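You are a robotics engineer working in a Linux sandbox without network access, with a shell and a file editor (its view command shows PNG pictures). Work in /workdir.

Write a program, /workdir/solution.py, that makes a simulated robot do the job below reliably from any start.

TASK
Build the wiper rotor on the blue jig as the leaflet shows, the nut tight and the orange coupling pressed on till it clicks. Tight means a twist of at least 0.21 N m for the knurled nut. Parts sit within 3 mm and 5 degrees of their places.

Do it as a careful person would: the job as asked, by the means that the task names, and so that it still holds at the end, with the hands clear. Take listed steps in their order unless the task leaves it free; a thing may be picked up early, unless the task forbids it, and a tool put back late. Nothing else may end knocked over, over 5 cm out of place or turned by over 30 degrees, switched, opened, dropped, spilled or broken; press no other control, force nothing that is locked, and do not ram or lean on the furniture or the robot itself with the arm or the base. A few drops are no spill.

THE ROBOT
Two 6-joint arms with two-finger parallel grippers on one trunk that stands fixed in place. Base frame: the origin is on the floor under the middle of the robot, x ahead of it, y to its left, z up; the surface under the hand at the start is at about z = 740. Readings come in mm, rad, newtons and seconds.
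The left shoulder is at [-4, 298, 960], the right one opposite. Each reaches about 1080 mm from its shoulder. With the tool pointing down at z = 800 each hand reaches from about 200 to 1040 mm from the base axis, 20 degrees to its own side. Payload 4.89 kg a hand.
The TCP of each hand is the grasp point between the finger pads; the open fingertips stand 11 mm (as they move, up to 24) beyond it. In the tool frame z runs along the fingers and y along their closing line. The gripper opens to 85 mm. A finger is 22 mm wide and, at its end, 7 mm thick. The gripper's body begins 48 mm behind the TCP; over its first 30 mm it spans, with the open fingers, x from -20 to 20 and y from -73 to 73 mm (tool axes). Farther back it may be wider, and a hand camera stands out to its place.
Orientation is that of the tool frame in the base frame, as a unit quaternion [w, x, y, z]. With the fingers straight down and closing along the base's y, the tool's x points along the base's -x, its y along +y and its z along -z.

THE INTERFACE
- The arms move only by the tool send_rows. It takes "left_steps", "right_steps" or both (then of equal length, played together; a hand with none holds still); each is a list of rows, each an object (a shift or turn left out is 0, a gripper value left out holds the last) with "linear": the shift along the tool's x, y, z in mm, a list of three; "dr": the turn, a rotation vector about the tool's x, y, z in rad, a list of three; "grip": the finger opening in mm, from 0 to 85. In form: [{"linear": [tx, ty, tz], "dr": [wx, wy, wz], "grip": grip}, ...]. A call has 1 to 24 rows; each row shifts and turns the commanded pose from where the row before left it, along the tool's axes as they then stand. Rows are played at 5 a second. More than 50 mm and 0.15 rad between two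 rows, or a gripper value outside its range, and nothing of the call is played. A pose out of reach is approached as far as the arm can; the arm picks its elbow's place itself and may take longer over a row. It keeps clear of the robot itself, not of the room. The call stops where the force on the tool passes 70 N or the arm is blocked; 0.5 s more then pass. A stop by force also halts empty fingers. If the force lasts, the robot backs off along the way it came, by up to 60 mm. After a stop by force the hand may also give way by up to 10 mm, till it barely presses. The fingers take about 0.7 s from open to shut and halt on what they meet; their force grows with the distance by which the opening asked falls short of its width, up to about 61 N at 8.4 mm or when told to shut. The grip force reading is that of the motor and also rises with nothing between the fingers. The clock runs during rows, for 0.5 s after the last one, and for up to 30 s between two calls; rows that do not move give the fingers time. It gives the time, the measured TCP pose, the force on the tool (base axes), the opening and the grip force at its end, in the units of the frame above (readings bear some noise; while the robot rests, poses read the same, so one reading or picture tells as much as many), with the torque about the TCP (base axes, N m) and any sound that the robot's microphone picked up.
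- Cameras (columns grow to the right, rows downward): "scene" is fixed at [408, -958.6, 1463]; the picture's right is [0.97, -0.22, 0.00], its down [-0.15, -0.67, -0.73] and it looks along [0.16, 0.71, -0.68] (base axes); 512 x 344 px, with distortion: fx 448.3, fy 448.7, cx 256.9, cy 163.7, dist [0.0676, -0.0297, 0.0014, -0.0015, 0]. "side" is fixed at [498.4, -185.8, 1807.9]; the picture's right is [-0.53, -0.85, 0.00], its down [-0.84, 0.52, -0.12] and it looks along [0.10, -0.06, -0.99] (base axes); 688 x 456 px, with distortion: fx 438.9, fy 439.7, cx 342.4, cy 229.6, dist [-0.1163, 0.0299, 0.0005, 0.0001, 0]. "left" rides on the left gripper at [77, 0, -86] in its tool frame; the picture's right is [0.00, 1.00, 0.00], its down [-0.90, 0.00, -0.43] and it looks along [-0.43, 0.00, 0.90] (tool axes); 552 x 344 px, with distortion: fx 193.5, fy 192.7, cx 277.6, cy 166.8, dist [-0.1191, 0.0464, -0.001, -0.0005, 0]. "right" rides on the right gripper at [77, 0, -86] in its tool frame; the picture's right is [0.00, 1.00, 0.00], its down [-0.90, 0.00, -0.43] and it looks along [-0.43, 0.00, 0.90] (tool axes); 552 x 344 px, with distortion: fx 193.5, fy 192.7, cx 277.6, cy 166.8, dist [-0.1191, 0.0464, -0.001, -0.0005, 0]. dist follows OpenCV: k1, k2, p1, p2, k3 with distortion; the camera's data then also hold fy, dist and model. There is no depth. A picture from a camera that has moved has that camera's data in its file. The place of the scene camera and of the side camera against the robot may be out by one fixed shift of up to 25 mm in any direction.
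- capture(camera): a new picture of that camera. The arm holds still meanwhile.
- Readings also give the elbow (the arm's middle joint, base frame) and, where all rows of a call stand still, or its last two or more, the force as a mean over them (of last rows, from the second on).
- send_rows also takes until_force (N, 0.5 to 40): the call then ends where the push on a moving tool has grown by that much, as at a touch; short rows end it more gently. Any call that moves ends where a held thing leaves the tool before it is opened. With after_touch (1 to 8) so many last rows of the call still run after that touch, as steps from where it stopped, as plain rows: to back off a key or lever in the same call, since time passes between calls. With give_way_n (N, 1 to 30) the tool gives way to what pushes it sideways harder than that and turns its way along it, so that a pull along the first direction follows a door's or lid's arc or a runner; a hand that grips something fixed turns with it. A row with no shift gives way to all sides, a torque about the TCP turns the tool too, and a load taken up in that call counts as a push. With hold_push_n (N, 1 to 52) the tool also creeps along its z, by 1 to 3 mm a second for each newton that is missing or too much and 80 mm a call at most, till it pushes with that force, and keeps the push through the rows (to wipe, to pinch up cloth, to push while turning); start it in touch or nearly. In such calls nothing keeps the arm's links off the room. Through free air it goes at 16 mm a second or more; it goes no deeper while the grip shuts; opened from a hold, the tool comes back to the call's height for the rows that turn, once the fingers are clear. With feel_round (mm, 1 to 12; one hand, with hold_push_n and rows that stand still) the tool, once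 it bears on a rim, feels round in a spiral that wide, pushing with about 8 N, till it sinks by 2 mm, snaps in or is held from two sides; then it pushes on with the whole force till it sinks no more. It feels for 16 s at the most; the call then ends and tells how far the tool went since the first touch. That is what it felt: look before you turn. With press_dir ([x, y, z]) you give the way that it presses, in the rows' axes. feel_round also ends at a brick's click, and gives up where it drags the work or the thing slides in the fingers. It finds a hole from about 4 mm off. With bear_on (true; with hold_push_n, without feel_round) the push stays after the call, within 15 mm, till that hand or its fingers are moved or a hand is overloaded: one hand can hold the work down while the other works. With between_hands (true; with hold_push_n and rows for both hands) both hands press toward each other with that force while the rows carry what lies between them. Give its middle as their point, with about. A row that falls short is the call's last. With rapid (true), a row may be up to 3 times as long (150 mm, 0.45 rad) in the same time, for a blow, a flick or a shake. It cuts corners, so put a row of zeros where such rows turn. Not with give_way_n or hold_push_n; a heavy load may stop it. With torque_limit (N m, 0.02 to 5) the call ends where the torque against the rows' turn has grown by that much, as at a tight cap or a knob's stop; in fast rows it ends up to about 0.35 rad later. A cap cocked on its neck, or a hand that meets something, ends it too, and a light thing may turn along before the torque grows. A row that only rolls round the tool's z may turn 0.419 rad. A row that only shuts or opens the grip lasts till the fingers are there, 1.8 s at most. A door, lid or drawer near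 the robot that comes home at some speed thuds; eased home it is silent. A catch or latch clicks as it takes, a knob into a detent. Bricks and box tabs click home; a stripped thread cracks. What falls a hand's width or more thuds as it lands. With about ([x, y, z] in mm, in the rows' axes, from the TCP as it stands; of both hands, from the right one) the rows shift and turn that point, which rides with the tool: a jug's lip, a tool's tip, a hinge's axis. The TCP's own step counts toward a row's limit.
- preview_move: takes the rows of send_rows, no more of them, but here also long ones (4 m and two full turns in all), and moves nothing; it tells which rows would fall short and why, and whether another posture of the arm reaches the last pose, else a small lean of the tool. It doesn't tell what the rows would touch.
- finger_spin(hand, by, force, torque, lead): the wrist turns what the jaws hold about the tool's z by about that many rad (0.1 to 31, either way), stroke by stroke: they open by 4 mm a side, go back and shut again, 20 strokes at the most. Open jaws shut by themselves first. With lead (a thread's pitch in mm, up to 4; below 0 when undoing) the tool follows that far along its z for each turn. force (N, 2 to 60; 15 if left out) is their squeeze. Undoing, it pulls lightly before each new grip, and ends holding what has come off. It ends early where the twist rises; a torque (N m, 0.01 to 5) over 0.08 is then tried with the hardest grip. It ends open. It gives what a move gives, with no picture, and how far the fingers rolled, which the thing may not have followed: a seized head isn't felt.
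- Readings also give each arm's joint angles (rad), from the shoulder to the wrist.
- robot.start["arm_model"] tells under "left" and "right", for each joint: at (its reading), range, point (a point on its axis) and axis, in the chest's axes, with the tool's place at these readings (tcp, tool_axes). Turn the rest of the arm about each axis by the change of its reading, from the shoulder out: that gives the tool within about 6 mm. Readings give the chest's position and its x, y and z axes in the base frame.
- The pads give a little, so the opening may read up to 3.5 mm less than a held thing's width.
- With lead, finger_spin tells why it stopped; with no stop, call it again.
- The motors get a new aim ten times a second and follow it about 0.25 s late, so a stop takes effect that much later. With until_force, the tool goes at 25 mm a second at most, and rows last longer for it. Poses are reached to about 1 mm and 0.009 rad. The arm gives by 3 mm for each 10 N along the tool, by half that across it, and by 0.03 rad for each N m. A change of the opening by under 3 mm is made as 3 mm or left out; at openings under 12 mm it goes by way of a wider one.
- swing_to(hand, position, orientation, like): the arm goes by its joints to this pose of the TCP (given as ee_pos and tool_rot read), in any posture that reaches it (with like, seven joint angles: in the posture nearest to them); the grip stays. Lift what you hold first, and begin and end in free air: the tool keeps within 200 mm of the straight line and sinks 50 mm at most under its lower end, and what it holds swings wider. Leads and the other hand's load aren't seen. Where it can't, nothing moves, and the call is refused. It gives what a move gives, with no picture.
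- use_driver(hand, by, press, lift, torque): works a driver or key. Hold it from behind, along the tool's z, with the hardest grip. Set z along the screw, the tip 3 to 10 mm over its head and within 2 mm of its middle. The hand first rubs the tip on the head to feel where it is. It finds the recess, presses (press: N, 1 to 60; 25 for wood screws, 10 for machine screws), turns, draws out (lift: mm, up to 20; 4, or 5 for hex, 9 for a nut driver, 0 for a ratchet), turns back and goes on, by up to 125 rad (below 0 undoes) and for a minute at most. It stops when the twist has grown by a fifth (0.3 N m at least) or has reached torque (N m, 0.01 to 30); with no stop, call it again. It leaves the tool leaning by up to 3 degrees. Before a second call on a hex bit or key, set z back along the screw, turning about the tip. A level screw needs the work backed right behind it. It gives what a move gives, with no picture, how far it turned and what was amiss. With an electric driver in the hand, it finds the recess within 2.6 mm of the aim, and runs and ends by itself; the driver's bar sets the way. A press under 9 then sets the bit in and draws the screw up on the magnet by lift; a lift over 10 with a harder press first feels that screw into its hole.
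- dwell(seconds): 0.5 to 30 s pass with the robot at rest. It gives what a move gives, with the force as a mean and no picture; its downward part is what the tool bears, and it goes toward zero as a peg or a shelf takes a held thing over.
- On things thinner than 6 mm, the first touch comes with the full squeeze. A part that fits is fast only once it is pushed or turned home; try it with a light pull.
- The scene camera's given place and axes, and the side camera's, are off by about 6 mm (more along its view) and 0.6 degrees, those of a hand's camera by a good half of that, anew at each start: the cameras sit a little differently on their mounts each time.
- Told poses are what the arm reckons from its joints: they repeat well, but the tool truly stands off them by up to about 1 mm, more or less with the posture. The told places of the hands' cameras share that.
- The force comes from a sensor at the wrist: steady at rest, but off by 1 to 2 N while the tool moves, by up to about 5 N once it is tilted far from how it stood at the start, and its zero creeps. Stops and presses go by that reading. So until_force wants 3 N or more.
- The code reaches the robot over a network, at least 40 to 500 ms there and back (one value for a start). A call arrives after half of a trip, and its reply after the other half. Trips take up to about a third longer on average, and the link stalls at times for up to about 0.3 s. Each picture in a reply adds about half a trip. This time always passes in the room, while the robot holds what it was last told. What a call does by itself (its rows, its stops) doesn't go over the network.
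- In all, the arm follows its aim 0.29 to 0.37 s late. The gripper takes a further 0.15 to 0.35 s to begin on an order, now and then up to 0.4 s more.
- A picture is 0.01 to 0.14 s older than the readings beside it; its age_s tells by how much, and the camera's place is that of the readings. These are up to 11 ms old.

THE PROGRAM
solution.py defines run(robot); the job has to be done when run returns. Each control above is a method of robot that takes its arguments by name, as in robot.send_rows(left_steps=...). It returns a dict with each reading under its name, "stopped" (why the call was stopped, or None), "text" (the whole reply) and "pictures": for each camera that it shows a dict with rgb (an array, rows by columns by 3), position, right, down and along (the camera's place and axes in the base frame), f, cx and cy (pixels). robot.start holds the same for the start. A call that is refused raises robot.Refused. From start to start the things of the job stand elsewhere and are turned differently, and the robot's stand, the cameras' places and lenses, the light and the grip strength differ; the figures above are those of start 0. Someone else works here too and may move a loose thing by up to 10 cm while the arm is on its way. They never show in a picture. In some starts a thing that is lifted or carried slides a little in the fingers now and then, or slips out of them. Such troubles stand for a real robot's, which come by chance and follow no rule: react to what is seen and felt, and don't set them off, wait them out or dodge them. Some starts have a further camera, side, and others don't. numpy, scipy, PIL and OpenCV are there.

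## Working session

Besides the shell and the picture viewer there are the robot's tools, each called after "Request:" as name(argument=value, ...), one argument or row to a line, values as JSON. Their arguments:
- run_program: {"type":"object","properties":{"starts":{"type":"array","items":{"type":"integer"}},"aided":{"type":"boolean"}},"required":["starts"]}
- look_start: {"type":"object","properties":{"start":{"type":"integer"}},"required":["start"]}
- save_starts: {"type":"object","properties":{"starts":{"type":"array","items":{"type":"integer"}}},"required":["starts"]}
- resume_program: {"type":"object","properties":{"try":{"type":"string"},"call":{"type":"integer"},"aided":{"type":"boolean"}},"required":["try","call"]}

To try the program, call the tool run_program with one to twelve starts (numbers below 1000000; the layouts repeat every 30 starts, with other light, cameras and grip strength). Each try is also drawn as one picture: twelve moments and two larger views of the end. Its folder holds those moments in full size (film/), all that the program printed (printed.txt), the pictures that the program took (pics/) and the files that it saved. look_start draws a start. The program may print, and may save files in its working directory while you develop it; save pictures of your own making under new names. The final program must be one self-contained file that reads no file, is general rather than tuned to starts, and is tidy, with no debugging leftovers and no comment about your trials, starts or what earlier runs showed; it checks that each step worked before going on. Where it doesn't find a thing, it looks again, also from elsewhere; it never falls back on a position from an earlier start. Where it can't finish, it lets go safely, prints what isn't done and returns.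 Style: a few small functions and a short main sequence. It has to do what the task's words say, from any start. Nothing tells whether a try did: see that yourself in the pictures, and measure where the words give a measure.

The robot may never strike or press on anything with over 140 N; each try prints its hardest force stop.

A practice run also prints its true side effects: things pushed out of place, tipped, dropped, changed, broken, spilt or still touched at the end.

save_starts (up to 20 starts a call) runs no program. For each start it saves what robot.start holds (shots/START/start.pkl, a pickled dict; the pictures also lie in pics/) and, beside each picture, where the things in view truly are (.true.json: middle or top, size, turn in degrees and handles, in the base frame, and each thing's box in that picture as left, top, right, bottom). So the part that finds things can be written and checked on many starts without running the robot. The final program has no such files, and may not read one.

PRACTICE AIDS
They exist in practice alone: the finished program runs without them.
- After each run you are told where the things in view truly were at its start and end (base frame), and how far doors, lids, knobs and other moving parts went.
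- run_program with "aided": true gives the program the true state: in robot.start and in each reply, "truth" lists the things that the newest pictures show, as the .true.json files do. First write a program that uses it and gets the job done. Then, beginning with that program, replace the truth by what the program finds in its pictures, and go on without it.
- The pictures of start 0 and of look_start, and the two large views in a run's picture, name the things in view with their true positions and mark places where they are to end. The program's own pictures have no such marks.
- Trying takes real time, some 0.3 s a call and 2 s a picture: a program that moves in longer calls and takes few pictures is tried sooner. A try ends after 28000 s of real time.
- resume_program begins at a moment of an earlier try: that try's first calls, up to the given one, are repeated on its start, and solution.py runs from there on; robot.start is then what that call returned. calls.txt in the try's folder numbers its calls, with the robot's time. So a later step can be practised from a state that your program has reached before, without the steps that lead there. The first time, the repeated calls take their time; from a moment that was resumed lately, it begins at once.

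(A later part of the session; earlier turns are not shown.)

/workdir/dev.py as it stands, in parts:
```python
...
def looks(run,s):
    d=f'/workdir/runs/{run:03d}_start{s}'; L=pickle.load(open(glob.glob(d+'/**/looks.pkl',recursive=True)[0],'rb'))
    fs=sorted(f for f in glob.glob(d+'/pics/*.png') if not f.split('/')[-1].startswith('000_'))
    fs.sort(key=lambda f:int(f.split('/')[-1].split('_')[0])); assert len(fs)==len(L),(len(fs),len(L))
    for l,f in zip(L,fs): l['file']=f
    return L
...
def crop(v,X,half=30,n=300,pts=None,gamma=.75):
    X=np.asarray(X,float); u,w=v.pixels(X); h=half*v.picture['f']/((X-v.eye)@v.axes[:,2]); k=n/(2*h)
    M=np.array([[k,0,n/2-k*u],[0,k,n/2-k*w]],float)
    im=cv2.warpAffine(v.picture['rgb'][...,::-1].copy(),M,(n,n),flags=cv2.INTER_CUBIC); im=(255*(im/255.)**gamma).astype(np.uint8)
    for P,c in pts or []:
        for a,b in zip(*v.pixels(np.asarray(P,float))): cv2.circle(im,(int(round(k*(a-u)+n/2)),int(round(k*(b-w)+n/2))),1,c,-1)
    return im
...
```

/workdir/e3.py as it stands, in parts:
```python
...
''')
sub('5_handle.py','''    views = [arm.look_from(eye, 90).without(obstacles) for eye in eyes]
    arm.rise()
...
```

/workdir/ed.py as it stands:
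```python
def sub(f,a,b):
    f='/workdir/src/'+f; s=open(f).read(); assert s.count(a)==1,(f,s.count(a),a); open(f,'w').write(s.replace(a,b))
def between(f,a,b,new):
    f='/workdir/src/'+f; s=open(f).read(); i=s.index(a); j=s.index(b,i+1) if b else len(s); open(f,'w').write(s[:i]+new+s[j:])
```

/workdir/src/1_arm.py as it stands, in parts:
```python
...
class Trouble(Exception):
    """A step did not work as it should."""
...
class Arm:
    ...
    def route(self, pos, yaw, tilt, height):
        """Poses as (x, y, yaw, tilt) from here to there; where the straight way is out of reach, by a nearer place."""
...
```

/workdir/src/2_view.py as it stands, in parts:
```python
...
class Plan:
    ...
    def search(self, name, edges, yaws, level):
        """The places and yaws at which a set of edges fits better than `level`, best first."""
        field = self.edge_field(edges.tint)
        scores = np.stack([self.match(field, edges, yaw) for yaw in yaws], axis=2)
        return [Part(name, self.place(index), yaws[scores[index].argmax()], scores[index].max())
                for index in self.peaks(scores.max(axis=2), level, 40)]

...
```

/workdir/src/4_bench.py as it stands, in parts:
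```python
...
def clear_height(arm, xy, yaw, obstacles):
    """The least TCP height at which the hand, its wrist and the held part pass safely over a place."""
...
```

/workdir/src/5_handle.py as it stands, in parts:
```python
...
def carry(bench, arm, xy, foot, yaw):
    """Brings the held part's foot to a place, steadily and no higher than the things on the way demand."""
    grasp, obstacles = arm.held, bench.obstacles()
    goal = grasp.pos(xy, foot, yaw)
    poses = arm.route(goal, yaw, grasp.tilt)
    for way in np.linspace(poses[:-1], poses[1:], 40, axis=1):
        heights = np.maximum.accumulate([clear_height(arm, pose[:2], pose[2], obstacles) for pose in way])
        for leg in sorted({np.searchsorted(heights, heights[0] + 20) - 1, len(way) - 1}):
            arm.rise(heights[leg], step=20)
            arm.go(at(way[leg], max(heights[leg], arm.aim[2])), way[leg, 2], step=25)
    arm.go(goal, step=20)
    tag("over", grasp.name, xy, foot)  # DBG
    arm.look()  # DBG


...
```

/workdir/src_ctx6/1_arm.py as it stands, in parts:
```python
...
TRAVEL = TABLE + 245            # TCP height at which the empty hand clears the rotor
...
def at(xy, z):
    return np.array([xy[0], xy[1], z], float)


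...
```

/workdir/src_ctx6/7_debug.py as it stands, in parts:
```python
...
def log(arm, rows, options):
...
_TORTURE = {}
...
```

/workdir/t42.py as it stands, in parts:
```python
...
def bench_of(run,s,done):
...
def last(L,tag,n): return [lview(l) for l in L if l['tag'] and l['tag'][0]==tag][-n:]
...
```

```bash
cd /workdir && cat > e4.py <<'E'
from ed import *
sub('5_handle.py','''    poses = arm.route(goal, yaw, grasp.tilt)
''','''    top = max(clear_height(arm, place, yaw, obstacles) for place in np.linspace(arm.aim[:2], goal[:2], 20))
    poses = arm.route(goal, yaw, grasp.tilt, max(top, goal[2], TRAVEL))
''')
E
python3 e4.py && cat > src/9_torture.py <<'E'


_TORTURE.update(shaft=[1, 1], rod=[0, 1, 0, 1])
_UNTIL = 4
_fit_next = fit_next


def fit_next(bench):
    if bench.done >= _UNTIL:
        raise Trouble("practice ends here")
    _fit_next(bench)
E
./build.sh src/9_torture.py
```

```text
(no output)
```

Request:
run_program(
  starts=[122,145,123,127,144,149,130,131,133,136],
)

```text
start 122: the program ran to its end; ended at 781 s after 527 calls; force stops 0; side effects: none; picture: runs/027_start122/film.png
truly, at the start (base frame, mm): rotor shaft middle [590.0, -140.0, 832.0], turned 141.0 degrees; guide rod middle [865.0, -205.0, 811.0], turned -90.0 degrees; thrust bush middle [859.0, -370.0, 746.0], turned 67.0 degrees; wiper roller middle [685.0, -489.0, 756.0], turned 71.0 degrees; wiper roller middle [820.0, -229.0, 756.0], turned 15.0 degrees; wiper roller middle [556.0, -348.0, 756.0], turned 137.0 degrees; guide rod middle [865.0, -250.0, 811.0], turned -90.0 degrees; thrust bush middle [676.0, -544.0, 746.0], turned -76.0 degrees; wiper roller middle [827.0, -603.0, 756.0], turned 67.0 degrees; wiper roller middle [710.0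, -370.0, 756.0], turned -159.0 degrees; wiper roller middle [809.0, -543.0, 756.0], turned 3.0 degrees; guide rod middle [865.0, -295.0, 811.0], turned -90.0 degrees; thrust bush middle [864.0, -124.0, 746.0], turned 57.0 degrees; wiper roller middle [663.0, -614.0, 756.0], turned 69.0 degrees; wiper roller middle [768.0, -341.0, 756.0], turned -44.0 degrees; wiper roller middle [611.0, -617.0, 756.0], turned 92.0 degrees
truly, at the end (base frame, mm): rotor shaft middle [719.0, -260.0, 842.0], turned 150.0 degrees; guide rod middle [697.0, -206.0, 821.0], turned 126.0 degrees; thrust bush middle [859.0, -370.0, 746.0], turned 67.0 degrees; wiper roller middle [685.0, -489.0, 756.0], turned 71.0 degrees; wiper roller middle [795.0, -409.0, 756.0], turned -8.0 degrees; wiper roller middle [556.0, -348.0, 756.0], turned 137.0 degrees; guide rod middle [779.0, -253.0, 821.0], turned -132.0 degrees; thrust bush middle [676.0, -544.0, 746.0], turned -76.0 degrees; wiper roller middle [827.0, -603.0, 756.0], turned 67.0 degrees; wiper roller middle [710.0, -370.0, 756.0], turned -159.0 degrees; wiper roller middle [809.0, -543.0, 756.0], turned 3.0 degrees; guide rod middle [703.0, -286.0, 821.0], turned -149.0 degrees; thrust bush middle [864.0, -124.0, 746.0], turned 57.0 degrees; wiper roller middle [663.0, -614.0, 756.0], turned 69.0 degrees; wiper roller middle [768.0, -341.0, 756.0], turned -44.0 degrees; wiper roller middle [611.0, -617.0, 756.0], turned 92.0 degrees
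It seems that the rod was let fall for practice; looking again.
It seems that the rod was let fall for practice; looking again.
Stopped: practice ends here.  Not done: bush, bush, bush, roller, roller, roller, roller, roller, roller, roller, roller, roller, spider, disc, nut, coupling

start 145: the program ran to its end; ended at 647 s after 369 calls; force stops 0; side effects: none; picture: runs/027_start145/film.png
truly, at the start (base frame, mm): rotor shaft middle [596.0, 52.0, 832.0], turned -97.0 degrees; guide rod middle [865.0, -255.0, 811.0], turned -90.0 degrees; thrust bush middle [651.0, -487.0, 746.0], turned -34.0 degrees; wiper roller middle [701.0, -441.0, 756.0], turned 129.0 degrees; wiper roller middle [781.0, -443.0, 756.0], turned -98.0 degrees; wiper roller middle [640.0, -419.0, 756.0], turned -145.0 degrees; guide rod middle [865.0, -300.0, 811.0], turned -90.0 degrees; thrust bush middle [664.0, -562.0, 746.0], turned 125.0 degrees; wiper roller middle [812.0, -388.0, 756.0], turned 46.0 degrees; wiper roller middle [905.0, -608.0, 756.0], turned -37.0 degrees; wiper roller middle [699.0, -653.0, 756.0], turned -148.0 degrees; guide rod middle [865.0, -345.0, 811.0], turned -90.0 degrees; thrust bush middle [788.0, -500.0, 746.0], turned 150.0 degrees; wiper roller middle [634.0, -280.0, 756.0], turned 35.0 degrees; wiper roller middle [844.0, -619.0, 756.0], turned 36.0 degrees; wiper roller middle [589.0, -347.0, 756.0], turned -120.0 degrees
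truly, at the end (base frame, mm): rotor shaft middle [737.0, -299.0, 842.0], turned -91.0 degrees; guide rod middle [700.0, -257.0, 821.0], turned -33.0 degrees; thrust bush middle [651.0, -487.0, 746.0], turned -34.0 degrees; wiper roller middle [701.0, -441.0, 756.0], turned 129.0 degrees; wiper roller middle [781.0, -443.0, 756.0], turned -98.0 degrees; wiper roller middle [640.0, -419.0, 756.0], turned -145.0 degrees; guide rod middle [773.0, -300.0, 821.0], turned -45.0 degrees; thrust bush middle [664.0, -562.0, 746.0], turned 125.0 degrees; wiper roller middle [812.0, -388.0, 756.0], turned 46.0 degrees; wiper roller middle [905.0, -608.0, 756.0], turned -37.0 degrees; wiper roller middle [699.0, -653.0, 756.0], turned -148.0 degrees; guide rod middle [789.0, -360.0, 753.0], turned -129.0 degrees; thrust bush middle [788.0, -500.0, 746.0], turned 150.0 degrees; wiper roller middle [634.0, -280.0, 756.0], turned 35.0 degrees; wiper roller middle [844.0, -619.0, 756.0], turned 36.0 degrees; wiper roller middle [589.0, -347.0, 756.0], turned -120.0 degrees
It seems that the shaft was let fall for practice; looking again.
It seems that the rod was let fall for practice; looking again.
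It seems that the rod was let fall for practice; looking again.
Stopped: neither hand can get at the rod.  Not done: rod, bush, bush, bush, roller, roller, roller, roller, roller, roller, roller, roller, roller, spider, disc, nut, coupling

start 123: the program ran to its end; ended at 357 s after 258 calls; force stops 0; side effects: none; picture: runs/027_start123/film.png
truly, at the start (base frame, mm): rotor shaft middle [384.0, -195.0, 832.0], turned 95.0 degrees; guide rod middle [765.0, -255.0, 811.0], turned -90.0 degrees; thrust bush middle [428.0, -702.0, 746.0], turned -107.0 degrees; wiper roller middle [540.0, -176.0, 756.0], turned 149.0 degrees; wiper roller middle [510.0, -578.0, 756.0], turned -46.0 degrees; wiper roller middle [563.0, -538.0, 756.0], turned -67.0 degrees; guide rod middle [765.0, -300.0, 811.0], turned -90.0 degrees; thrust bush middle [554.0, -455.0, 746.0], turned -16.0 degrees; wiper roller middle [673.0, -426.0, 756.0], turned 121.0 degrees; wiper roller middle [613.0, -395.0, 756.0], turned 117.0 degrees; wiper roller middle [719.0, -479.0, 756.0], turned -164.0 degrees; guide rod middle [765.0, -345.0, 811.0], turned -90.0 degrees; thrust bush middle [588.0, -122.0, 746.0], turned 151.0 degrees; wiper roller middle [652.0, -534.0, 756.0], turned 96.0 degrees; wiper roller middle [660.0, -626.0, 756.0], turned -85.0 degrees; wiper roller middle [487.0, -512.0, 756.0], turned 116.0 degrees
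truly, at the end (base frame, mm): rotor shaft middle [619.0, -290.0, 842.0], turned 30.0 degrees; guide rod middle [601.0, -259.0, 821.0], turned -125.0 degrees; thrust bush middle [428.0, -702.0, 746.0], turned -107.0 degrees; wiper roller middle [540.0, -176.0, 756.0], turned 149.0 degrees; wiper roller middle [510.0, -578.0, 756.0], turned -46.0 degrees; wiper roller middle [563.0, -538.0, 756.0], turned -67.0 degrees; guide rod middle [679.0, -302.0, 821.0], turned -47.0 degrees; thrust bush middle [554.0, -455.0, 746.0], turned -16.0 degrees; wiper roller middle [673.0, -426.0, 756.0], turned 121.0 degrees; wiper roller middle [496.0, -400.0, 756.0], turned -161.0 degrees; wiper roller middle [719.0, -479.0, 756.0], turned -164.0 degrees; guide rod middle [597.0, -345.0, 821.0], turned -41.0 degrees; thrust bush middle [588.0, -122.0, 746.0], turned 151.0 degrees; wiper roller middle [652.0, -534.0, 756.0], turned 96.0 degrees; wiper roller middle [660.0, -626.0, 756.0], turned -85.0 degrees; wiper roller middle [487.0, -512.0, 756.0], turned 116.0 degrees
It seems that the rod was let fall for practice; looking again.
It seems that the rod was let fall for practice; looking again.
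Stopped: practice ends here.  Not done: bush, bush, bush, roller, roller, roller, roller, roller, roller, roller, roller, roller, spider, disc, nut, coupling

start 127: the program ran to its end; ended at 707 s after 375 calls; force stops 0; side effects: none; picture: runs/027_start127/film.png
truly, at the start (base frame, mm): rotor shaft middle [524.0, 163.0, 832.0], turned 36.0 degrees; guide rod middle [765.0, -155.0, 811.0], turned -90.0 degrees; thrust bush middle [841.0, -388.0, 746.0], turned -83.0 degrees; wiper roller middle [652.0, -301.0, 756.0], turned 102.0 degrees; wiper roller middle [787.0, -493.0, 756.0], turned -110.0 degrees; wiper roller middle [661.0, -594.0, 756.0], turned 24.0 degrees; guide rod middle [765.0, -200.0, 811.0], turned -90.0 degrees; thrust bush middle [710.0, -89.0, 746.0], turned -6.0 degrees; wiper roller middle [512.0, -313.0, 756.0], turned 63.0 degrees; wiper roller middle [488.0, -379.0, 756.0], turned 169.0 degrees; wiper roller middle [759.0, -416.0, 756.0], turned -26.0 degrees; guide rod middle [765.0, -245.0, 811.0], turned -90.0 degrees; thrust bush middle [388.0, -207.0, 746.0], turned -27.0 degrees; wiper roller middle [654.0, -79.0, 756.0], turned -143.0 degrees; wiper roller middle [537.0, -503.0, 756.0], turned 27.0 degrees; wiper roller middle [627.0, -510.0, 756.0], turned 68.0 degrees
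truly, at the end (base frame, mm): rotor shaft middle [619.0, -189.0, 842.0], turned 30.0 degrees; guide rod middle [596.0, -156.0, 821.0], turned -59.0 degrees; thrust bush middle [841.0, -388.0, 746.0], turned -83.0 degrees; wiper roller middle [652.0, -301.0, 756.0], turned 102.0 degrees; wiper roller middle [787.0, -493.0, 756.0], turned -110.0 degrees; wiper roller middle [661.0, -594.0, 756.0], turned 24.0 degrees; guide rod middle [673.0, -199.0, 821.0], turned -128.0 degrees; thrust bush middle [710.0, -89.0, 746.0], turned -6.0 degrees; wiper roller middle [512.0, -313.0, 756.0], turned 63.0 degrees; wiper roller middle [488.0, -379.0, 756.0], turned 169.0 degrees; wiper roller middle [759.0, -416.0, 756.0], turned -26.0 degrees; guide rod middle [601.0, -240.0, 821.0], turned -67.0 degrees; thrust bush middle [388.0, -207.0, 746.0], turned -27.0 degrees; wiper roller middle [654.0, -79.0, 756.0], turned -143.0 degrees; wiper roller middle [537.0, -503.0, 756.0], turned 27.0 degrees; wiper roller middle [627.0, -510.0, 756.0], turned 68.0 degrees
It seems that the shaft is no longer where it was; looking again.
It seems that the rod was let fall for practice; looking again.
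Stopped: practice ends here.  Not done: bush, bush, bush, roller, roller, roller, roller, roller, roller, roller, roller, roller, spider, disc, nut, coupling

start 144: the program ran to its end; ended at 950 s after 589 calls; force stops 0; side effects: none; picture: runs/027_start144/film.png
truly, at the start (base frame, mm): rotor shaft middle [658.0, -41.0, 832.0], turned 179.0 degrees; guide rod middle [865.0, -155.0, 811.0], turned -90.0 degrees; thrust bush middle [664.0, -439.0, 746.0], turned -109.0 degrees; wiper roller middle [631.0, -499.0, 756.0], turned -176.0 degrees; wiper roller middle [683.0, -292.0, 756.0], turned -172.0 degrees; wiper roller middle [532.0, -312.0, 756.0], turned 135.0 degrees; guide rod middle [865.0, -200.0, 811.0], turned -90.0 degrees; thrust bush middle [846.0, -361.0, 746.0], turned 103.0 degrees; wiper roller middle [763.0, -101.0, 756.0], turned 169.0 degrees; wiper roller middle [628.0, -292.0, 756.0], turned -159.0 degrees; wiper roller middle [613.0, -366.0, 756.0], turned -144.0 degrees; guide rod middle [865.0, -245.0, 811.0], turned -90.0 degrees; thrust bush middle [742.0, -341.0, 746.0], turned -90.0 degrees; wiper roller middle [752.0, -588.0, 756.0], turned -148.0 degrees; wiper roller middle [819.0, -290.0, 756.0], turned 89.0 degrees; wiper roller middle [683.0, -581.0, 756.0], turned 95.0 degrees
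truly, at the end (base frame, mm): rotor shaft middle [719.0, -210.0, 842.0], turned 149.0 degrees; guide rod middle [697.0, -155.0, 821.0], turned -129.0 degrees; thrust bush middle [664.0, -439.0, 746.0], turned -109.0 degrees; wiper roller middle [631.0, -499.0, 756.0], turned -176.0 degrees; wiper roller middle [573.0, -239.0, 756.0], turned 128.0 degrees; wiper roller middle [532.0, -312.0, 756.0], turned 135.0 degrees; guide rod middle [779.0, -199.0, 821.0], turned -132.0 degrees; thrust bush middle [846.0, -361.0, 746.0], turned 103.0 degrees; wiper roller middle [763.0, -101.0, 756.0], turned 169.0 degrees; wiper roller middle [626.0, -294.0, 756.0], turned -159.0 degrees; wiper roller middle [613.0, -366.0, 756.0], turned -144.0 degrees; guide rod middle [702.0, -237.0, 821.0], turned 148.0 degrees; thrust bush middle [742.0, -341.0, 746.0], turned -90.0 degrees; wiper roller middle [752.0, -588.0, 756.0], turned -148.0 degrees; wiper roller middle [819.0, -290.0, 756.0], turned 89.0 degrees; wiper roller middle [683.0, -581.0, 756.0], turned 95.0 degrees
It seems that the shaft is no longer where it was; looking again.
It seems that the shaft was let fall for practice; looking again.
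It seems that the rod was let fall for practice; looking again.
It seems that the rod was let fall for practice; looking again.
Stopped: practice ends here.  Not done: bush, bush, bush, roller, roller, roller, roller, roller, roller, roller, roller, roller, spider, disc, nut, coupling

start 149: the program ran to its end; ended at 360 s after 204 calls; force stops 0; side effects: none; picture: runs/027_start149/film.png
truly, at the start (base frame, mm): rotor shaft middle [538.0, -175.0, 832.0], turned -135.0 degrees; guide rod middle [865.0, -205.0, 811.0], turned -90.0 degrees; thrust bush middle [840.0, -489.0, 746.0], turned -171.0 degrees; wiper roller middle [854.0, -427.0, 756.0], turned 4.0 degrees; wiper roller middle [585.0, -612.0, 756.0], turned -3.0 degrees; wiper roller middle [773.0, -513.0, 756.0], turned 153.0 degrees; guide rod middle [865.0, -250.0, 811.0], turned -90.0 degrees; thrust bush middle [812.0, -89.0, 746.0], turned 15.0 degrees; wiper roller middle [689.0, -391.0, 756.0], turned -120.0 degrees; wiper roller middle [646.0, -327.0, 756.0], turned -11.0 degrees; wiper roller middle [687.0, -480.0, 756.0], turned -119.0 degrees; guide rod middle [865.0, -295.0, 811.0], turned -90.0 degrees; thrust bush middle [607.0, -534.0, 746.0], turned 137.0 degrees; wiper roller middle [463.0, -345.0, 756.0], turned -98.0 degrees; wiper roller middle [873.0, -534.0, 756.0], turned 6.0 degrees; wiper roller middle [697.0, -575.0, 756.0], turned 41.0 degrees
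truly, at the end (base frame, mm): rotor shaft middle [737.0, -250.0, 842.0], turned -90.0 degrees; guide rod middle [695.0, -209.0, 821.0], turned -121.0 degrees; thrust bush middle [840.0, -489.0, 746.0], turned -171.0 degrees; wiper roller middle [854.0, -427.0, 756.0], turned 4.0 degrees; wiper roller middle [585.0, -612.0, 756.0], turned -3.0 degrees; wiper roller middle [773.0, -513.0, 756.0], turned 153.0 degrees; guide rod middle [770.0, -254.0, 821.0], turned -135.0 degrees; thrust bush middle [812.0, -89.0, 746.0], turned 15.0 degrees; wiper roller middle [689.0, -391.0, 756.0], turned -120.0 degrees; wiper roller middle [646.0, -327.0, 756.0], turned -11.0 degrees; wiper roller middle [687.0, -480.0, 756.0], turned -119.0 degrees; guide rod middle [700.0, -297.0, 821.0], turned -66.0 degrees; thrust bush middle [607.0, -534.0, 746.0], turned 137.0 degrees; wiper roller middle [463.0, -345.0, 756.0], turned -98.0 degrees; wiper roller middle [873.0, -534.0, 756.0], turned 6.0 degrees; wiper roller middle [697.0, -575.0, 756.0], turned 41.0 degrees
It seems that the rod was let fall for practice; looking again.
Stopped: practice ends here.  Not done: bush, bush, bush, roller, roller, roller, roller, roller, roller, roller, roller, roller, spider, disc, nut, coupling

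start 130: the program ran to its end; ended at 593 s after 375 calls; force stops 0; side effects: none; picture: runs/027_start130/film.png
truly, at the start (base frame, mm): rotor shaft middle [477.0, -241.0, 832.0], turned -23.0 degrees; guide rod middle [815.0, -155.0, 811.0], turned -90.0 degrees; thrust bush middle [598.0, -379.0, 746.0], turned 147.0 degrees; wiper roller middle [779.0, -508.0, 756.0], turned 23.0 degrees; wiper roller middle [576.0, -268.0, 756.0], turned 62.0 degrees; wiper roller middle [739.0, -354.0, 756.0], turned -122.0 degrees; guide rod middle [815.0, -200.0, 811.0], turned -90.0 degrees; thrust bush middle [628.0, -67.0, 746.0], turned -22.0 degrees; wiper roller middle [579.0, -122.0, 756.0], turned -62.0 degrees; wiper roller middle [573.0, -214.0, 756.0], turned -78.0 degrees; wiper roller middle [653.0, -419.0, 756.0], turned 125.0 degrees; guide rod middle [815.0, -245.0, 811.0], turned -90.0 degrees; thrust bush middle [767.0, -54.0, 746.0], turned 127.0 degrees; wiper roller middle [809.0, -398.0, 756.0], turned 125.0 degrees; wiper roller middle [616.0, -498.0, 756.0], turned 132.0 degrees; wiper roller middle [603.0, -339.0, 756.0], turned 175.0 degrees
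truly, at the end (base frame, mm): rotor shaft middle [669.0, -189.0, 842.0], turned 29.0 degrees; guide rod middle [656.0, -160.0, 821.0], turned -56.0 degrees; thrust bush middle [598.0, -379.0, 746.0], turned 147.0 degrees; wiper roller middle [779.0, -508.0, 756.0], turned 23.0 degrees; wiper roller middle [576.0, -268.0, 756.0], turned 62.0 degrees; wiper roller middle [739.0, -354.0, 756.0], turned -122.0 degrees; guide rod middle [728.0, -202.0, 821.0], turned -129.0 degrees; thrust bush middle [628.0, -67.0, 746.0], turned -22.0 degrees; wiper roller middle [579.0, -122.0, 756.0], turned -62.0 degrees; wiper roller middle [479.0, -240.0, 756.0], turned -79.0 degrees; wiper roller middle [653.0, -419.0, 756.0], turned 125.0 degrees; guide rod middle [649.0, -246.0, 821.0], turned -68.0 degrees; thrust bush middle [767.0, -54.0, 746.0], turned 127.0 degrees; wiper roller middle [809.0, -398.0, 756.0], turned 125.0 degrees; wiper roller middle [616.0, -498.0, 756.0], turned 132.0 degrees; wiper roller middle [603.0, -339.0, 756.0], turned 175.0 degrees
It seems that the rod was let fall for practice; looking again.
Stopped: practice ends here.  Not done: bush, bush, bush, roller, roller, roller, roller, roller, roller, roller, roller, roller, spider, disc, nut, coupling

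start 131: the program ran to its end; ended at 504 s after 343 calls; force stops 0; side effects: none; picture: runs/027_start131/film.png
truly, at the start (base frame, mm): rotor shaft middle [405.0, 12.0, 832.0], turned 66.0 degrees; guide rod middle [715.0, -255.0, 811.0], turned -90.0 degrees; thrust bush middle [702.0, -178.0, 746.0], turned -41.0 degrees; wiper roller middle [360.0, -311.0, 756.0], turned -67.0 degrees; wiper roller middle [615.0, -525.0, 756.0], turned 138.0 degrees; wiper roller middle [358.0, -408.0, 756.0], turned 66.0 degrees; guide rod middle [715.0, -300.0, 811.0], turned -90.0 degrees; thrust bush middle [504.0, -518.0, 746.0], turned 11.0 degrees; wiper roller middle [445.0, -263.0, 756.0], turned 23.0 degrees; wiper roller middle [446.0, -536.0, 756.0], turned 167.0 degrees; wiper roller middle [499.0, -577.0, 756.0], turned 154.0 degrees; guide rod middle [715.0, -345.0, 811.0], turned -90.0 degrees; thrust bush middle [629.0, -442.0, 746.0], turned 144.0 degrees; wiper roller middle [579.0, -646.0, 756.0], turned -22.0 degrees; wiper roller middle [572.0, -395.0, 756.0], turned -48.0 degrees; wiper roller middle [719.0, -464.0, 756.0], turned 119.0 degrees
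truly, at the end (base frame, mm): rotor shaft middle [569.0, -289.0, 842.0], turned 29.0 degrees; guide rod middle [547.0, -256.0, 821.0], turned -149.0 degrees; thrust bush middle [702.0, -178.0, 746.0], turned -41.0 degrees; wiper roller middle [360.0, -311.0, 756.0], turned -67.0 degrees; wiper roller middle [615.0, -525.0, 756.0], turned 138.0 degrees; wiper roller middle [358.0, -408.0, 756.0], turned 66.0 degrees; guide rod middle [624.0, -295.0, 821.0], turned -54.0 degrees; thrust bush middle [504.0, -518.0, 746.0], turned 11.0 degrees; wiper roller middle [445.0, -263.0, 756.0], turned 23.0 degrees; wiper roller middle [446.0, -536.0, 756.0], turned 167.0 degrees; wiper roller middle [499.0, -577.0, 756.0], turned 154.0 degrees; guide rod middle [552.0, -345.0, 821.0], turned -58.0 degrees; thrust bush middle [629.0, -442.0, 746.0], turned 144.0 degrees; wiper roller middle [579.0, -646.0, 756.0], turned -22.0 degrees; wiper roller middle [572.0, -395.0, 756.0], turned -48.0 degrees; wiper roller middle [719.0, -464.0, 756.0], turned 119.0 degrees
It seems that the shaft is no longer where it was; looking again.
It seems that the shaft was let fall for practice; looking again.
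It seems that the shaft slipped out of the fingers; looking again.
It seems that the rod was let fall for practice; looking again.
Stopped: practice ends here.  Not done: bush, bush, bush, roller, roller, roller, roller, roller, roller, roller, roller, roller, spider, disc, nut, coupling

start 133: the program ran to its end; ended at 577 s after 335 calls; force stops 0; side effects: none; picture: runs/027_start133/film.png
truly, at the start (base frame, mm): rotor shaft middle [425.0, -97.0, 832.0], turned -117.0 degrees; guide rod middle [815.0, -155.0, 811.0], turned -90.0 degrees; thrust bush middle [750.0, -435.0, 746.0], turned 75.0 degrees; wiper roller middle [634.0, -116.0, 756.0], turned 88.0 degrees; wiper roller middle [685.0, -378.0, 756.0], turned -16.0 degrees; wiper roller middle [808.0, -398.0, 756.0], turned -107.0 degrees; guide rod middle [815.0, -200.0, 811.0], turned -90.0 degrees; thrust bush middle [768.0, -208.0, 746.0], turned -20.0 degrees; wiper roller middle [631.0, -477.0, 756.0], turned 161.0 degrees; wiper roller middle [748.0, -329.0, 756.0], turned -177.0 degrees; wiper roller middle [534.0, -480.0, 756.0], turned 79.0 degrees; guide rod middle [815.0, -245.0, 811.0], turned -90.0 degrees; thrust bush middle [763.0, -369.0, 746.0], turned 165.0 degrees; wiper roller middle [433.0, -284.0, 756.0], turned 107.0 degrees; wiper roller middle [721.0, -623.0, 756.0], turned -126.0 degrees; wiper roller middle [710.0, -515.0, 756.0], turned 77.0 degrees
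truly, at the end (base frame, mm): rotor shaft middle [687.0, -200.0, 842.0], turned -91.0 degrees; guide rod middle [645.0, -157.0, 821.0], turned -124.0 degrees; thrust bush middle [750.0, -435.0, 746.0], turned 75.0 degrees; wiper roller middle [605.0, -60.0, 756.0], turned 170.0 degrees; wiper roller middle [685.0, -378.0, 756.0], turned -16.0 degrees; wiper roller middle [808.0, -398.0, 756.0], turned -107.0 degrees; guide rod middle [728.0, -204.0, 821.0], turned -124.0 degrees; thrust bush middle [744.0, -60.0, 746.0], turned 3.0 degrees; wiper roller middle [631.0, -477.0, 756.0], turned 161.0 degrees; wiper roller middle [748.0, -329.0, 756.0], turned -177.0 degrees; wiper roller middle [534.0, -480.0, 756.0], turned 79.0 degrees; guide rod middle [651.0, -241.0, 821.0], turned -68.0 degrees; thrust bush middle [763.0, -369.0, 746.0], turned 165.0 degrees; wiper roller middle [433.0, -284.0, 756.0], turned 107.0 degrees; wiper roller middle [721.0, -623.0, 756.0], turned -126.0 degrees; wiper roller middle [710.0, -515.0, 756.0], turned 77.0 degrees
It seems that the disc slipped out of the fingers; looking again.
It seems that the rod was let fall for practice; looking again.
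Stopped: practice ends here.  Not done: bush, bush, bush, roller, roller, roller, roller, roller, roller, roller, roller, roller, spider, disc, nut, coupling

start 136: the program ran to its end; ended at 730 s after 453 calls; force stops 0; side effects: none; picture: runs/027_start136/film.png
truly, at the start (base frame, mm): rotor shaft middle [656.0, -1.0, 832.0], turned 110.0 degrees; guide rod middle [865.0, -155.0, 811.0], turned -90.0 degrees; thrust bush middle [643.0, -381.0, 746.0], turned 155.0 degrees; wiper roller middle [725.0, -530.0, 756.0], turned 115.0 degrees; wiper roller middle [469.0, -423.0, 756.0], turned -176.0 degrees; wiper roller middle [855.0, -522.0, 756.0], turned -109.0 degrees; guide rod middle [865.0, -200.0, 811.0], turned -90.0 degrees; thrust bush middle [600.0, -141.0, 746.0], turned -30.0 degrees; wiper roller middle [564.0, -244.0, 756.0], turned 170.0 degrees; wiper roller middle [703.0, -304.0, 756.0], turned 160.0 degrees; wiper roller middle [745.0, -474.0, 756.0], turned -106.0 degrees; guide rod middle [865.0, -245.0, 811.0], turned -90.0 degrees; thrust bush middle [844.0, -349.0, 746.0], turned -177.0 degrees; wiper roller middle [660.0, -449.0, 756.0], turned -12.0 degrees; wiper roller middle [612.0, -469.0, 756.0], turned -48.0 degrees; wiper roller middle [714.0, -355.0, 756.0], turned -28.0 degrees
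truly, at the end (base frame, mm): rotor shaft middle [719.0, -210.0, 842.0], turned 150.0 degrees; guide rod middle [701.0, -158.0, 821.0], turned -59.0 degrees; thrust bush middle [643.0, -381.0, 746.0], turned 155.0 degrees; wiper roller middle [725.0, -530.0, 756.0], turned 115.0 degrees; wiper roller middle [469.0, -423.0, 756.0], turned -176.0 degrees; wiper roller middle [855.0, -522.0, 756.0], turned -109.0 degrees; guide rod middle [774.0, -199.0, 821.0], turned -129.0 degrees; thrust bush middle [600.0, -141.0, 746.0], turned -30.0 degrees; wiper roller middle [564.0, -244.0, 756.0], turned 170.0 degrees; wiper roller middle [703.0, -304.0, 756.0], turned 160.0 degrees; wiper roller middle [745.0, -474.0, 756.0], turned -106.0 degrees; guide rod middle [707.0, -239.0, 821.0], turned -42.0 degrees; thrust bush middle [844.0, -349.0, 746.0], turned -177.0 degrees; wiper roller middle [660.0, -449.0, 756.0], turned -12.0 degrees; wiper roller middle [612.0, -469.0, 756.0], turned -48.0 degrees; wiper roller middle [714.0, -355.0, 756.0], turned -28.0 degrees
It seems that the rod was let fall for practice; looking again.
It seems that the rod was let fall for practice; looking again.
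Stopped: practice ends here.  Not done: bush, bush, bush, roller, roller, roller, roller, roller, roller, roller, roller, roller, spider, disc, nut, coupling
```

```bash
cd /workdir; cat > brief.py <<'E'
import sys,re
run=int(sys.argv[1])
for s in sys.argv[2:]:
    print('==',s)
    for l in open(f'/workdir/runs/{run:03d}_start{s}/log.txt'):
        if re.search('TORT|LOST|STOP|pick low|put down|askew|captive \[(F|.*F)|examined(?!.*coupling [^/]*yaw 0.0)|TEXT|hints|STEP',l):
            l=re.sub(r' yaw 0.0| +(?= )','',l.strip())
            if 'TEXT' in l: l=l[:12]+l[-170:]
            print(l[:215])
E
python3 brief.py 27 145 122 131 144 | grep -v STEP
```

```text
== 145
#60 TORTURE shaft [725.6, -299.5, 947.2]
#60 LOST the shaft was let fall for practice
#116 TORTURE rod [734.9, -257.6, 929.2]
#116 LOST the rod was let fall for practice
#192 hints rod/L [ 663.9 -204.7] yaw 18.0 sc 0.76 rod/L [ 924.9 -356.2] yaw 90.0 sc 0.56 rod/L [ 924.9 -153.7] yaw 90.0 sc 0.53
#205 examined [663.87, -204.71] 850.0 rod/L [ 664. -205.8] yaw 18.4 sc 0.56
#205 pick low rod/L [ 664. -205.8] yaw 18.4 sc 0.56 [629.67, -217.16, 767.68] 18.37 38 -52 8
#212 put down rod upright [865.43, -299.68] 90.0 36.49
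#279 TORTURE rod [734.8, -341.7, 929.2]
#279 LOST the rod was let fall for practice
#355 hints rod/L [ 924.9 -354.7] yaw 90.0 sc 0.57 rod/L [ 924.9 -302.2] yaw 90.0 sc 0.57 rod/L [ 788.9 -357.2] yaw 153.0 sc 0.56 rod/L [ 924.9 -443.2] yaw 90.0 sc 0.56 rod/L [ 924.9 -204.7] yaw 90.0 sc 0.56 rod/L [ 
#362 examined [924.87, -354.71] 985.0 rod/L [ 928.9 -398.2] yaw 90.2 sc 0.65
#362 STOPPED neither hand can get at the rod
== 122
#57 put down roller upright [796.13, -409.49] -7.5 11.95
#72 put down disc upright [736.13, 90.51] 30.0 32.88
#150 TORTURE rod [778.9, -207.1, 929.0]
#150 LOST the rod was let fall for practice
#226 hints rod/L [ 744.6 -178.5] yaw 117.0 sc 0.70 rod/L [ 925.6 -395. ] yaw 90.0 sc 0.59 rod/L [ 925.6 -267.5] yaw 90.0 sc 0.58 rod/L [ 925.6 -161. ] yaw 90.0 sc 0.58 rod/L [ 925.6 -104. ] yaw 90.0 sc 0.58
#239 examined [744.63, -178.49] 915.0 rod/L [ 747.1 -179.8] yaw 116.5 sc 0.76
#239 pick low rod/L [ 747.1 -179.8] yaw 116.5 sc 0.76 [745.22, -176.01, 778.03] 296.48 15 15 8
#246 put down rod lying [616.13, -89.49] 22.5 62.82
#266 examined [616.13, -89.49] 850.0 rod/L [614.4 -90. ] yaw 22.5 sc 0.54
#266 pick low rod/L [614.4 -90. ] yaw 22.5 sc 0.54 [580.97, -103.82, 767.68] 22.5 38 -52 8
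#273 put down rod upright [866.07, -249.22] 97.5 35.3
#287 captive [True, False]
#295 captive [False, False]
#355 TORTURE rod [736.0, -291.5, 928.6]
#355 LOST the rod was let fall for practice
#431 hints rod/L [ 672.1 -338. ] yaw 168.0 sc 0.74 rod/L [ 925.6 -149. ] yaw 90.0 sc 0.59 rod/L [ 925.6 -395. ] yaw 90.0 sc 0.59 rod/L [ 925.6 -266. ] yaw 90.0 sc 0.59 rod/L [ 925.6 -330.5] yaw 90.0 sc 0.59
#438 examined [672.13, -337.99] 985.0 rod/L [ 671.9 -337.6] yaw 166.2 sc 0.44
#438 pick low rod/L [ 671.9 -337.6] yaw 166.2 sc 0.44 [636.74, -328.98, 767.68] 346.22 38 -52 8
#445 put down rod upright [866.07, -249.22] -75.0 29.03
#460 captive [False, True]
#468 captive [False, False]
#520 STOPPED practice ends here
== 131
#55 LOST the shaft is no longer where it was
#103 TORTURE shaft [523.8, -164.6, 954.0]
#103 LOST the shaft was let fall for practice
#158 LOST the shaft slipped out of the fingers
#278 TORTURE rod [550.9, -259.2, 908.1]
#278 LOST the rod was let fall for practice
#336 STOPPED practice ends here
== 144
#85 put down roller upright [574.97, -238.78] 7.5 20.93
#100 put down disc upright [734.97, 101.22] 30.0 27.18
#112 LOST the shaft is no longer where it was
#161 TORTURE shaft [725.2, -199.2, 947.6]
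#161 LOST the shaft was let fall for practice
#217 TORTURE rod [755.8, -155.7, 928.6]
#217 LOST the rod was let fall for practice
#293 hints rod/L [ 796. -145.8] yaw 27.0 sc 0.74 rod/L [ 924.5 -342.8] yaw 90.0 sc 0.60 rod/L [924.5 -95.3] yaw 90.0 sc 0.57
#306 examined [795.97, -145.78] 850.0 rod/L [ 793.8 -148.9] yaw 25.7 sc 0.60
#306 pick low rod/L [ 793.8 -148.9] yaw 25.7 sc 0.60 [811.8, -140.23, 766.0] 225.7 0 0 8
#314 put down rod lying [634.97, -38.78] -15.0 68.37
#334 examined [634.97, -38.78] 850.0 rod/L [633.6 -37.2] yaw 165.7 sc 0.53
#334 pick low rod/L [633.6 -37.2] yaw 165.7 sc 0.53 [668.67, -46.11, 767.68] 165.7 38 -52 8
#341 put down rod upright [865.4, -198.76] 105.0 26.78
#406 TORTURE rod [700.8, -240.6, 963.7]
#406 LOST the rod was let fall for practice
#482 hints rod/L [ 644.5 -274.8] yaw 6.0 sc 0.63 rod/L [ 924.5 -342.8] yaw 90.0 sc 0.61 rod/L [924.5 -53.3] yaw 90.0 sc 0.60 rod/L [ 706. -276.3] yaw 177.0 sc 0.53
#489 examined [644.47, -274.78] 985.0 rod/L [ 645.2 -274. ] yaw 5.0 sc 0.47
#489 pick low rod/L [ 645.2 -274. ] yaw 5.0 sc 0.47 [590.36, -278.76, 766.0] 5.01 0 0 8
#496 put down rod lying [474.97, -178.78] 15.0 80.77
#516 examined [474.97, -178.78] 850.0 rod/L [ 474.4 -174.7] yaw 17.1 sc 0.33
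#516 pick low rod/L [ 474.4 -174.7] yaw 17.1 sc 0.33 [439.82, -185.31, 767.68] 17.08 38 -52 8
#523 put down rod upright [865.4, -198.76] -75.0 29.03
#582 STOPPED practice ends here/workdir/brief.py:6: SyntaxWarning: invalid escape sequence '\['
  if re.search('TORT|LOST|STOP|pick low|put down|askew|captive \[(F|.*F)|examined(?!.*coupling [^/]*yaw 0.0)|TEXT|hints|STEP',l):
```

```bash
cd /workdir && sed -i "s/re.search('TORT/re.search(r'TORT/" brief.py; grep -n " rack " runs/027_start145/log.txt runs/027_start122/log.txt | cut -c1-220; awk '/^#27[0-9]/,/^#312/' runs/027_start122/log.txt | grep -v "^#[0-9]*     right" | cut -c1-150 | head -40; cat > t45.py <<'E'
from t42 import *
L=looks(27,145); V=last(L,'examine',3); b=bench_of(27,145,3)
ims=[crop(v,at((928,-398),745),half=90,n=400) for v in V]
cv2.imwrite('v/a.png',np.hstack(ims))
E
python3 t45.py
```

```text
runs/027_start145/log.txt:2:#22 jig [ 725.4 -299.2] yaw 0.0 sc 0.00 rack [ 865.4 -299.7] yaw 0.2 sc 0.89 leaflet [ 925.4 -299.7] yaw 0.2 sc 0.89
runs/027_start122/log.txt:2:#22 jig [ 726.1 -249.5] yaw -0.1 sc 0.00 rack [ 866.1 -249.2] yaw 0.0 sc 0.91 leaflet [ 926.1 -249.2] yaw 0.0 sc 0.89
#271 gripped [581.0, -104.2, 766.1] [0.03, -0.38, -1.58] 7.9 49.3 [-0.3, 0.0, 3.3]
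#273 put down rod upright [866.07, -249.22] 97.5 35.3
#282 lowered [866.25, -249.64, 744.46] aim [866.07, -249.22] 742.0
#287 captive [True, False]
#290 lowered [866.42, -247.64, 770.33] aim [865.81, -247.24] 742.0
#295 captive [False, False]
#298 lowered [866.66, -251.5, 744.81] aim [866.33, -251.2] 742.0
#303 captive [True, True]
#314 gripped [866.2, -248.9, 860.1] [0.13, 0.32, 0.1] 7.9 49.2 [0.4, -0.6, 0.1]
#314 present rod -22.5 11.14
#322 lowered [702.38, -208.33, 753.9] aim [702.18, -207.89] 752.0
#327 captive [True, True]
#339 in place rod rod [ 692.2 -206.3] yaw 0.0 sc 0.69 [-10.02, 1.59] 12.33
#344 pinch 7.9
#347 tips [10.44, -7.04] 0.55 [-10.02, 1.59] 0.69
#347 STEP 3 rod 2 519.6
#353 gripped [866.4, -294.2, 860.0] [0.3, 0.02, 0.0] 7.9 50.5 [0.1, -1.1, 0.6]
#353 present rod 22.5 11.21
#355 TORTURE rod [736.0, -291.5, 928.6]
#355 LOST the rod was let fall for practice
#366 in place rod rod [ 705.7 -291. ] yaw 0.0 sc 0.40 [3.63, 0.0] 11.6
#374 in place rod rod [ 713.3 -298.5] yaw 0.0 sc 0.41 [11.25, -7.43] 12.96
#374 tips [12.87, -5.83] 0.58 [-9.24, 2.4] 0.72
#389 stem [760.41, -100.19] 0.15
#389 stem [726.05, -246.67] 0.61
#389 found spider [ 760.4 -100.2] yaw 109.9 sc 0.80 shaft [ 726.1 -246.7] yaw -0.8 sc 0.69 disc [736.6  91.5] yaw 0.0 sc 0.77 roller [ 768.1 -340.5] y
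#402 examined [869.34, -515.42] 915.0 coupling/L [ 869.3 -515.5] yaw -2.9 sc 0.39 coupling [ 869.  -515.6] yaw 0.0 sc 0.82 coupling/I [ 869.3 -515.8] 
#417 stem [760.4, -100.32] 0.2
#417 stem [725.47, -248.91] 0.66
#417 found spider [ 760.4 -100.3] yaw 109.9 sc 0.87 shaft [ 725.5 -248.9] yaw -0.8 sc 0.81 disc [735.1  91.5] yaw 0.0 sc 0.82 roller [ 711.1 -370.5] y
#431 examined [869.5, -515.93] 915.0 coupling/L [ 868.9 -515.5] yaw 225.8 sc 0.36 coupling [ 869.  -515.4] yaw 0.0 sc 0.81 coupling/I [ 869.  -515.7] 
#431 hints rod/L [ 672.1 -338. ] yaw 168.0 sc 0.74 rod/L [ 925.6 -149. ] yaw 90.0 sc 0.59 rod/L [ 925.6 -395. ] yaw 90.0 sc 0.59 rod/L [ 925.6 -266. ]
#438 examined [672.13, -337.99] 985.0 rod/L [ 671.9 -337.6] yaw 166.2 sc 0.44
#438 pick low rod/L [ 671.9 -337.6] yaw 166.2 sc 0.44 [636.74, -328.98, 767.68] 346.22 38 -52 8
#443 gripped [637.0, -329.7, 766.3] [0.26, -0.72, -1.38] 7.9 48.2 [-0.8, 0.2, 1.3]
#445 put down rod upright [866.07, -249.22] -75.0 29.03
#455 lowered [866.62, -248.27, 746.52] aim [866.07, -249.22] 742.0
#460 captive [False, True]
#463 lowered [865.38, -251.13, 772.88] aim [866.59, -251.15] 742.0
#468 captive [False, False]
```

View /workdir/v/a.png

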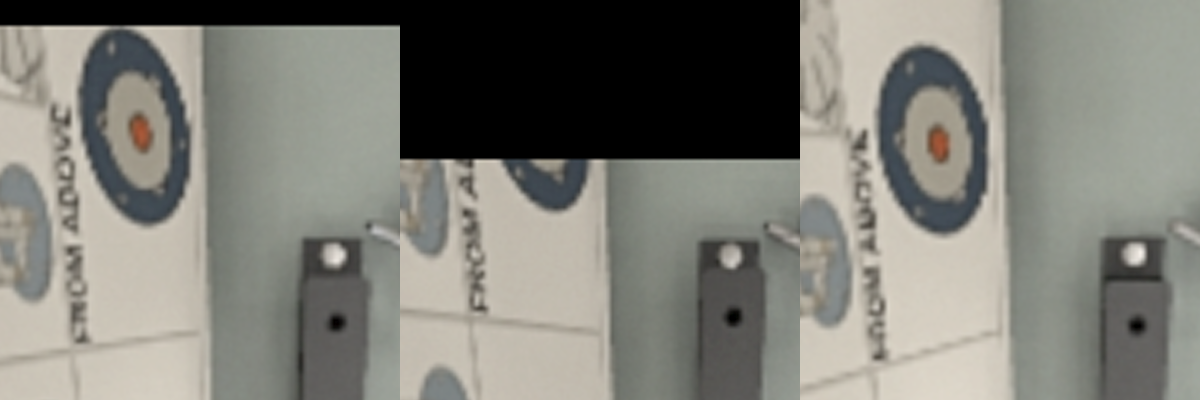

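```bash
cd /workdir && grep -h -B3 "captive" runs/027_start*/log.txt | grep "lowered\|captive" | paste - - | awk '{print $5,$9,$(NF-1),$NF}' | sort | awk '{k=($2=="742.0"?"rack":"sock")" "$3$4; n[k]++; z[k]=z[k]" "$1} END{for(k in n) print k,n[k],substr(z[k],1,150)}'; awk '/^#282/,/^#287/' runs/027_start122/log.txt | cut -c1-150;  awk '/^#322/,/^#327/' runs/027_start122/log.txt | cut -c1-150; awk '/^#455/,/^#460/' runs/027_start122/log.txt | cut -c1-150
```

```text
sock True] 1  #251
sock [True,True] 24  753.1] 753.4] 753.5] 753.6] 753.6] 753.7] 753.8] 753.9] 753.9] 753.9] 753.9] 754.0] 754.0] 754.0] 754.1] 754.1] 754.2] 754.2] 754.2] 754.2] 754.3] 75
rack [True,False] 2  744.46] 747.2]
rack [False,True] 1  746.52]
rack [True,True] 7  743.14] 743.82] 744.1] 744.81] 745.62] 746.9] 747.43]
rack [False,False] 2  770.33] 772.88]
#282 lowered [866.25, -249.64, 744.46] aim [866.07, -249.22] 742.0
#284     right [867.1, -227.1, 848.9] F [-0.6, 1.4, 0.3] w 7.9 [] stopped in row 2 (right hand): TOUCH
#287 captive [True, False]
#322 lowered [702.38, -208.33, 753.9] aim [702.18, -207.89] 752.0
#324     right [701.0, -210.0, 871.2] F [0.2, -0.6, -0.1] w 7.9 [] stopped in row 2 (right hand): TOUCH
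#326     right [702.4, -206.5, 872.8] F [0.9, -1.6, -0.4] w 7.9 [] stopped in row 2 (right hand): TOUCH
#327 captive [True, True]
#455     right [872.1, -270.3, 849.6] F [-2.9, -1.9, 2.5] w 7.9 [] stopped in row 12 (right hand): TOUCH
#455 lowered [866.62, -248.27, 746.52] aim [866.07, -249.22] 742.0
#459     right [875.5, -269.1, 852.5] F [-4.0, -2.3, 0.4] w 7.9 [] stopped in row 2 (right hand): TOUCH
#460 captive [False, True]
```

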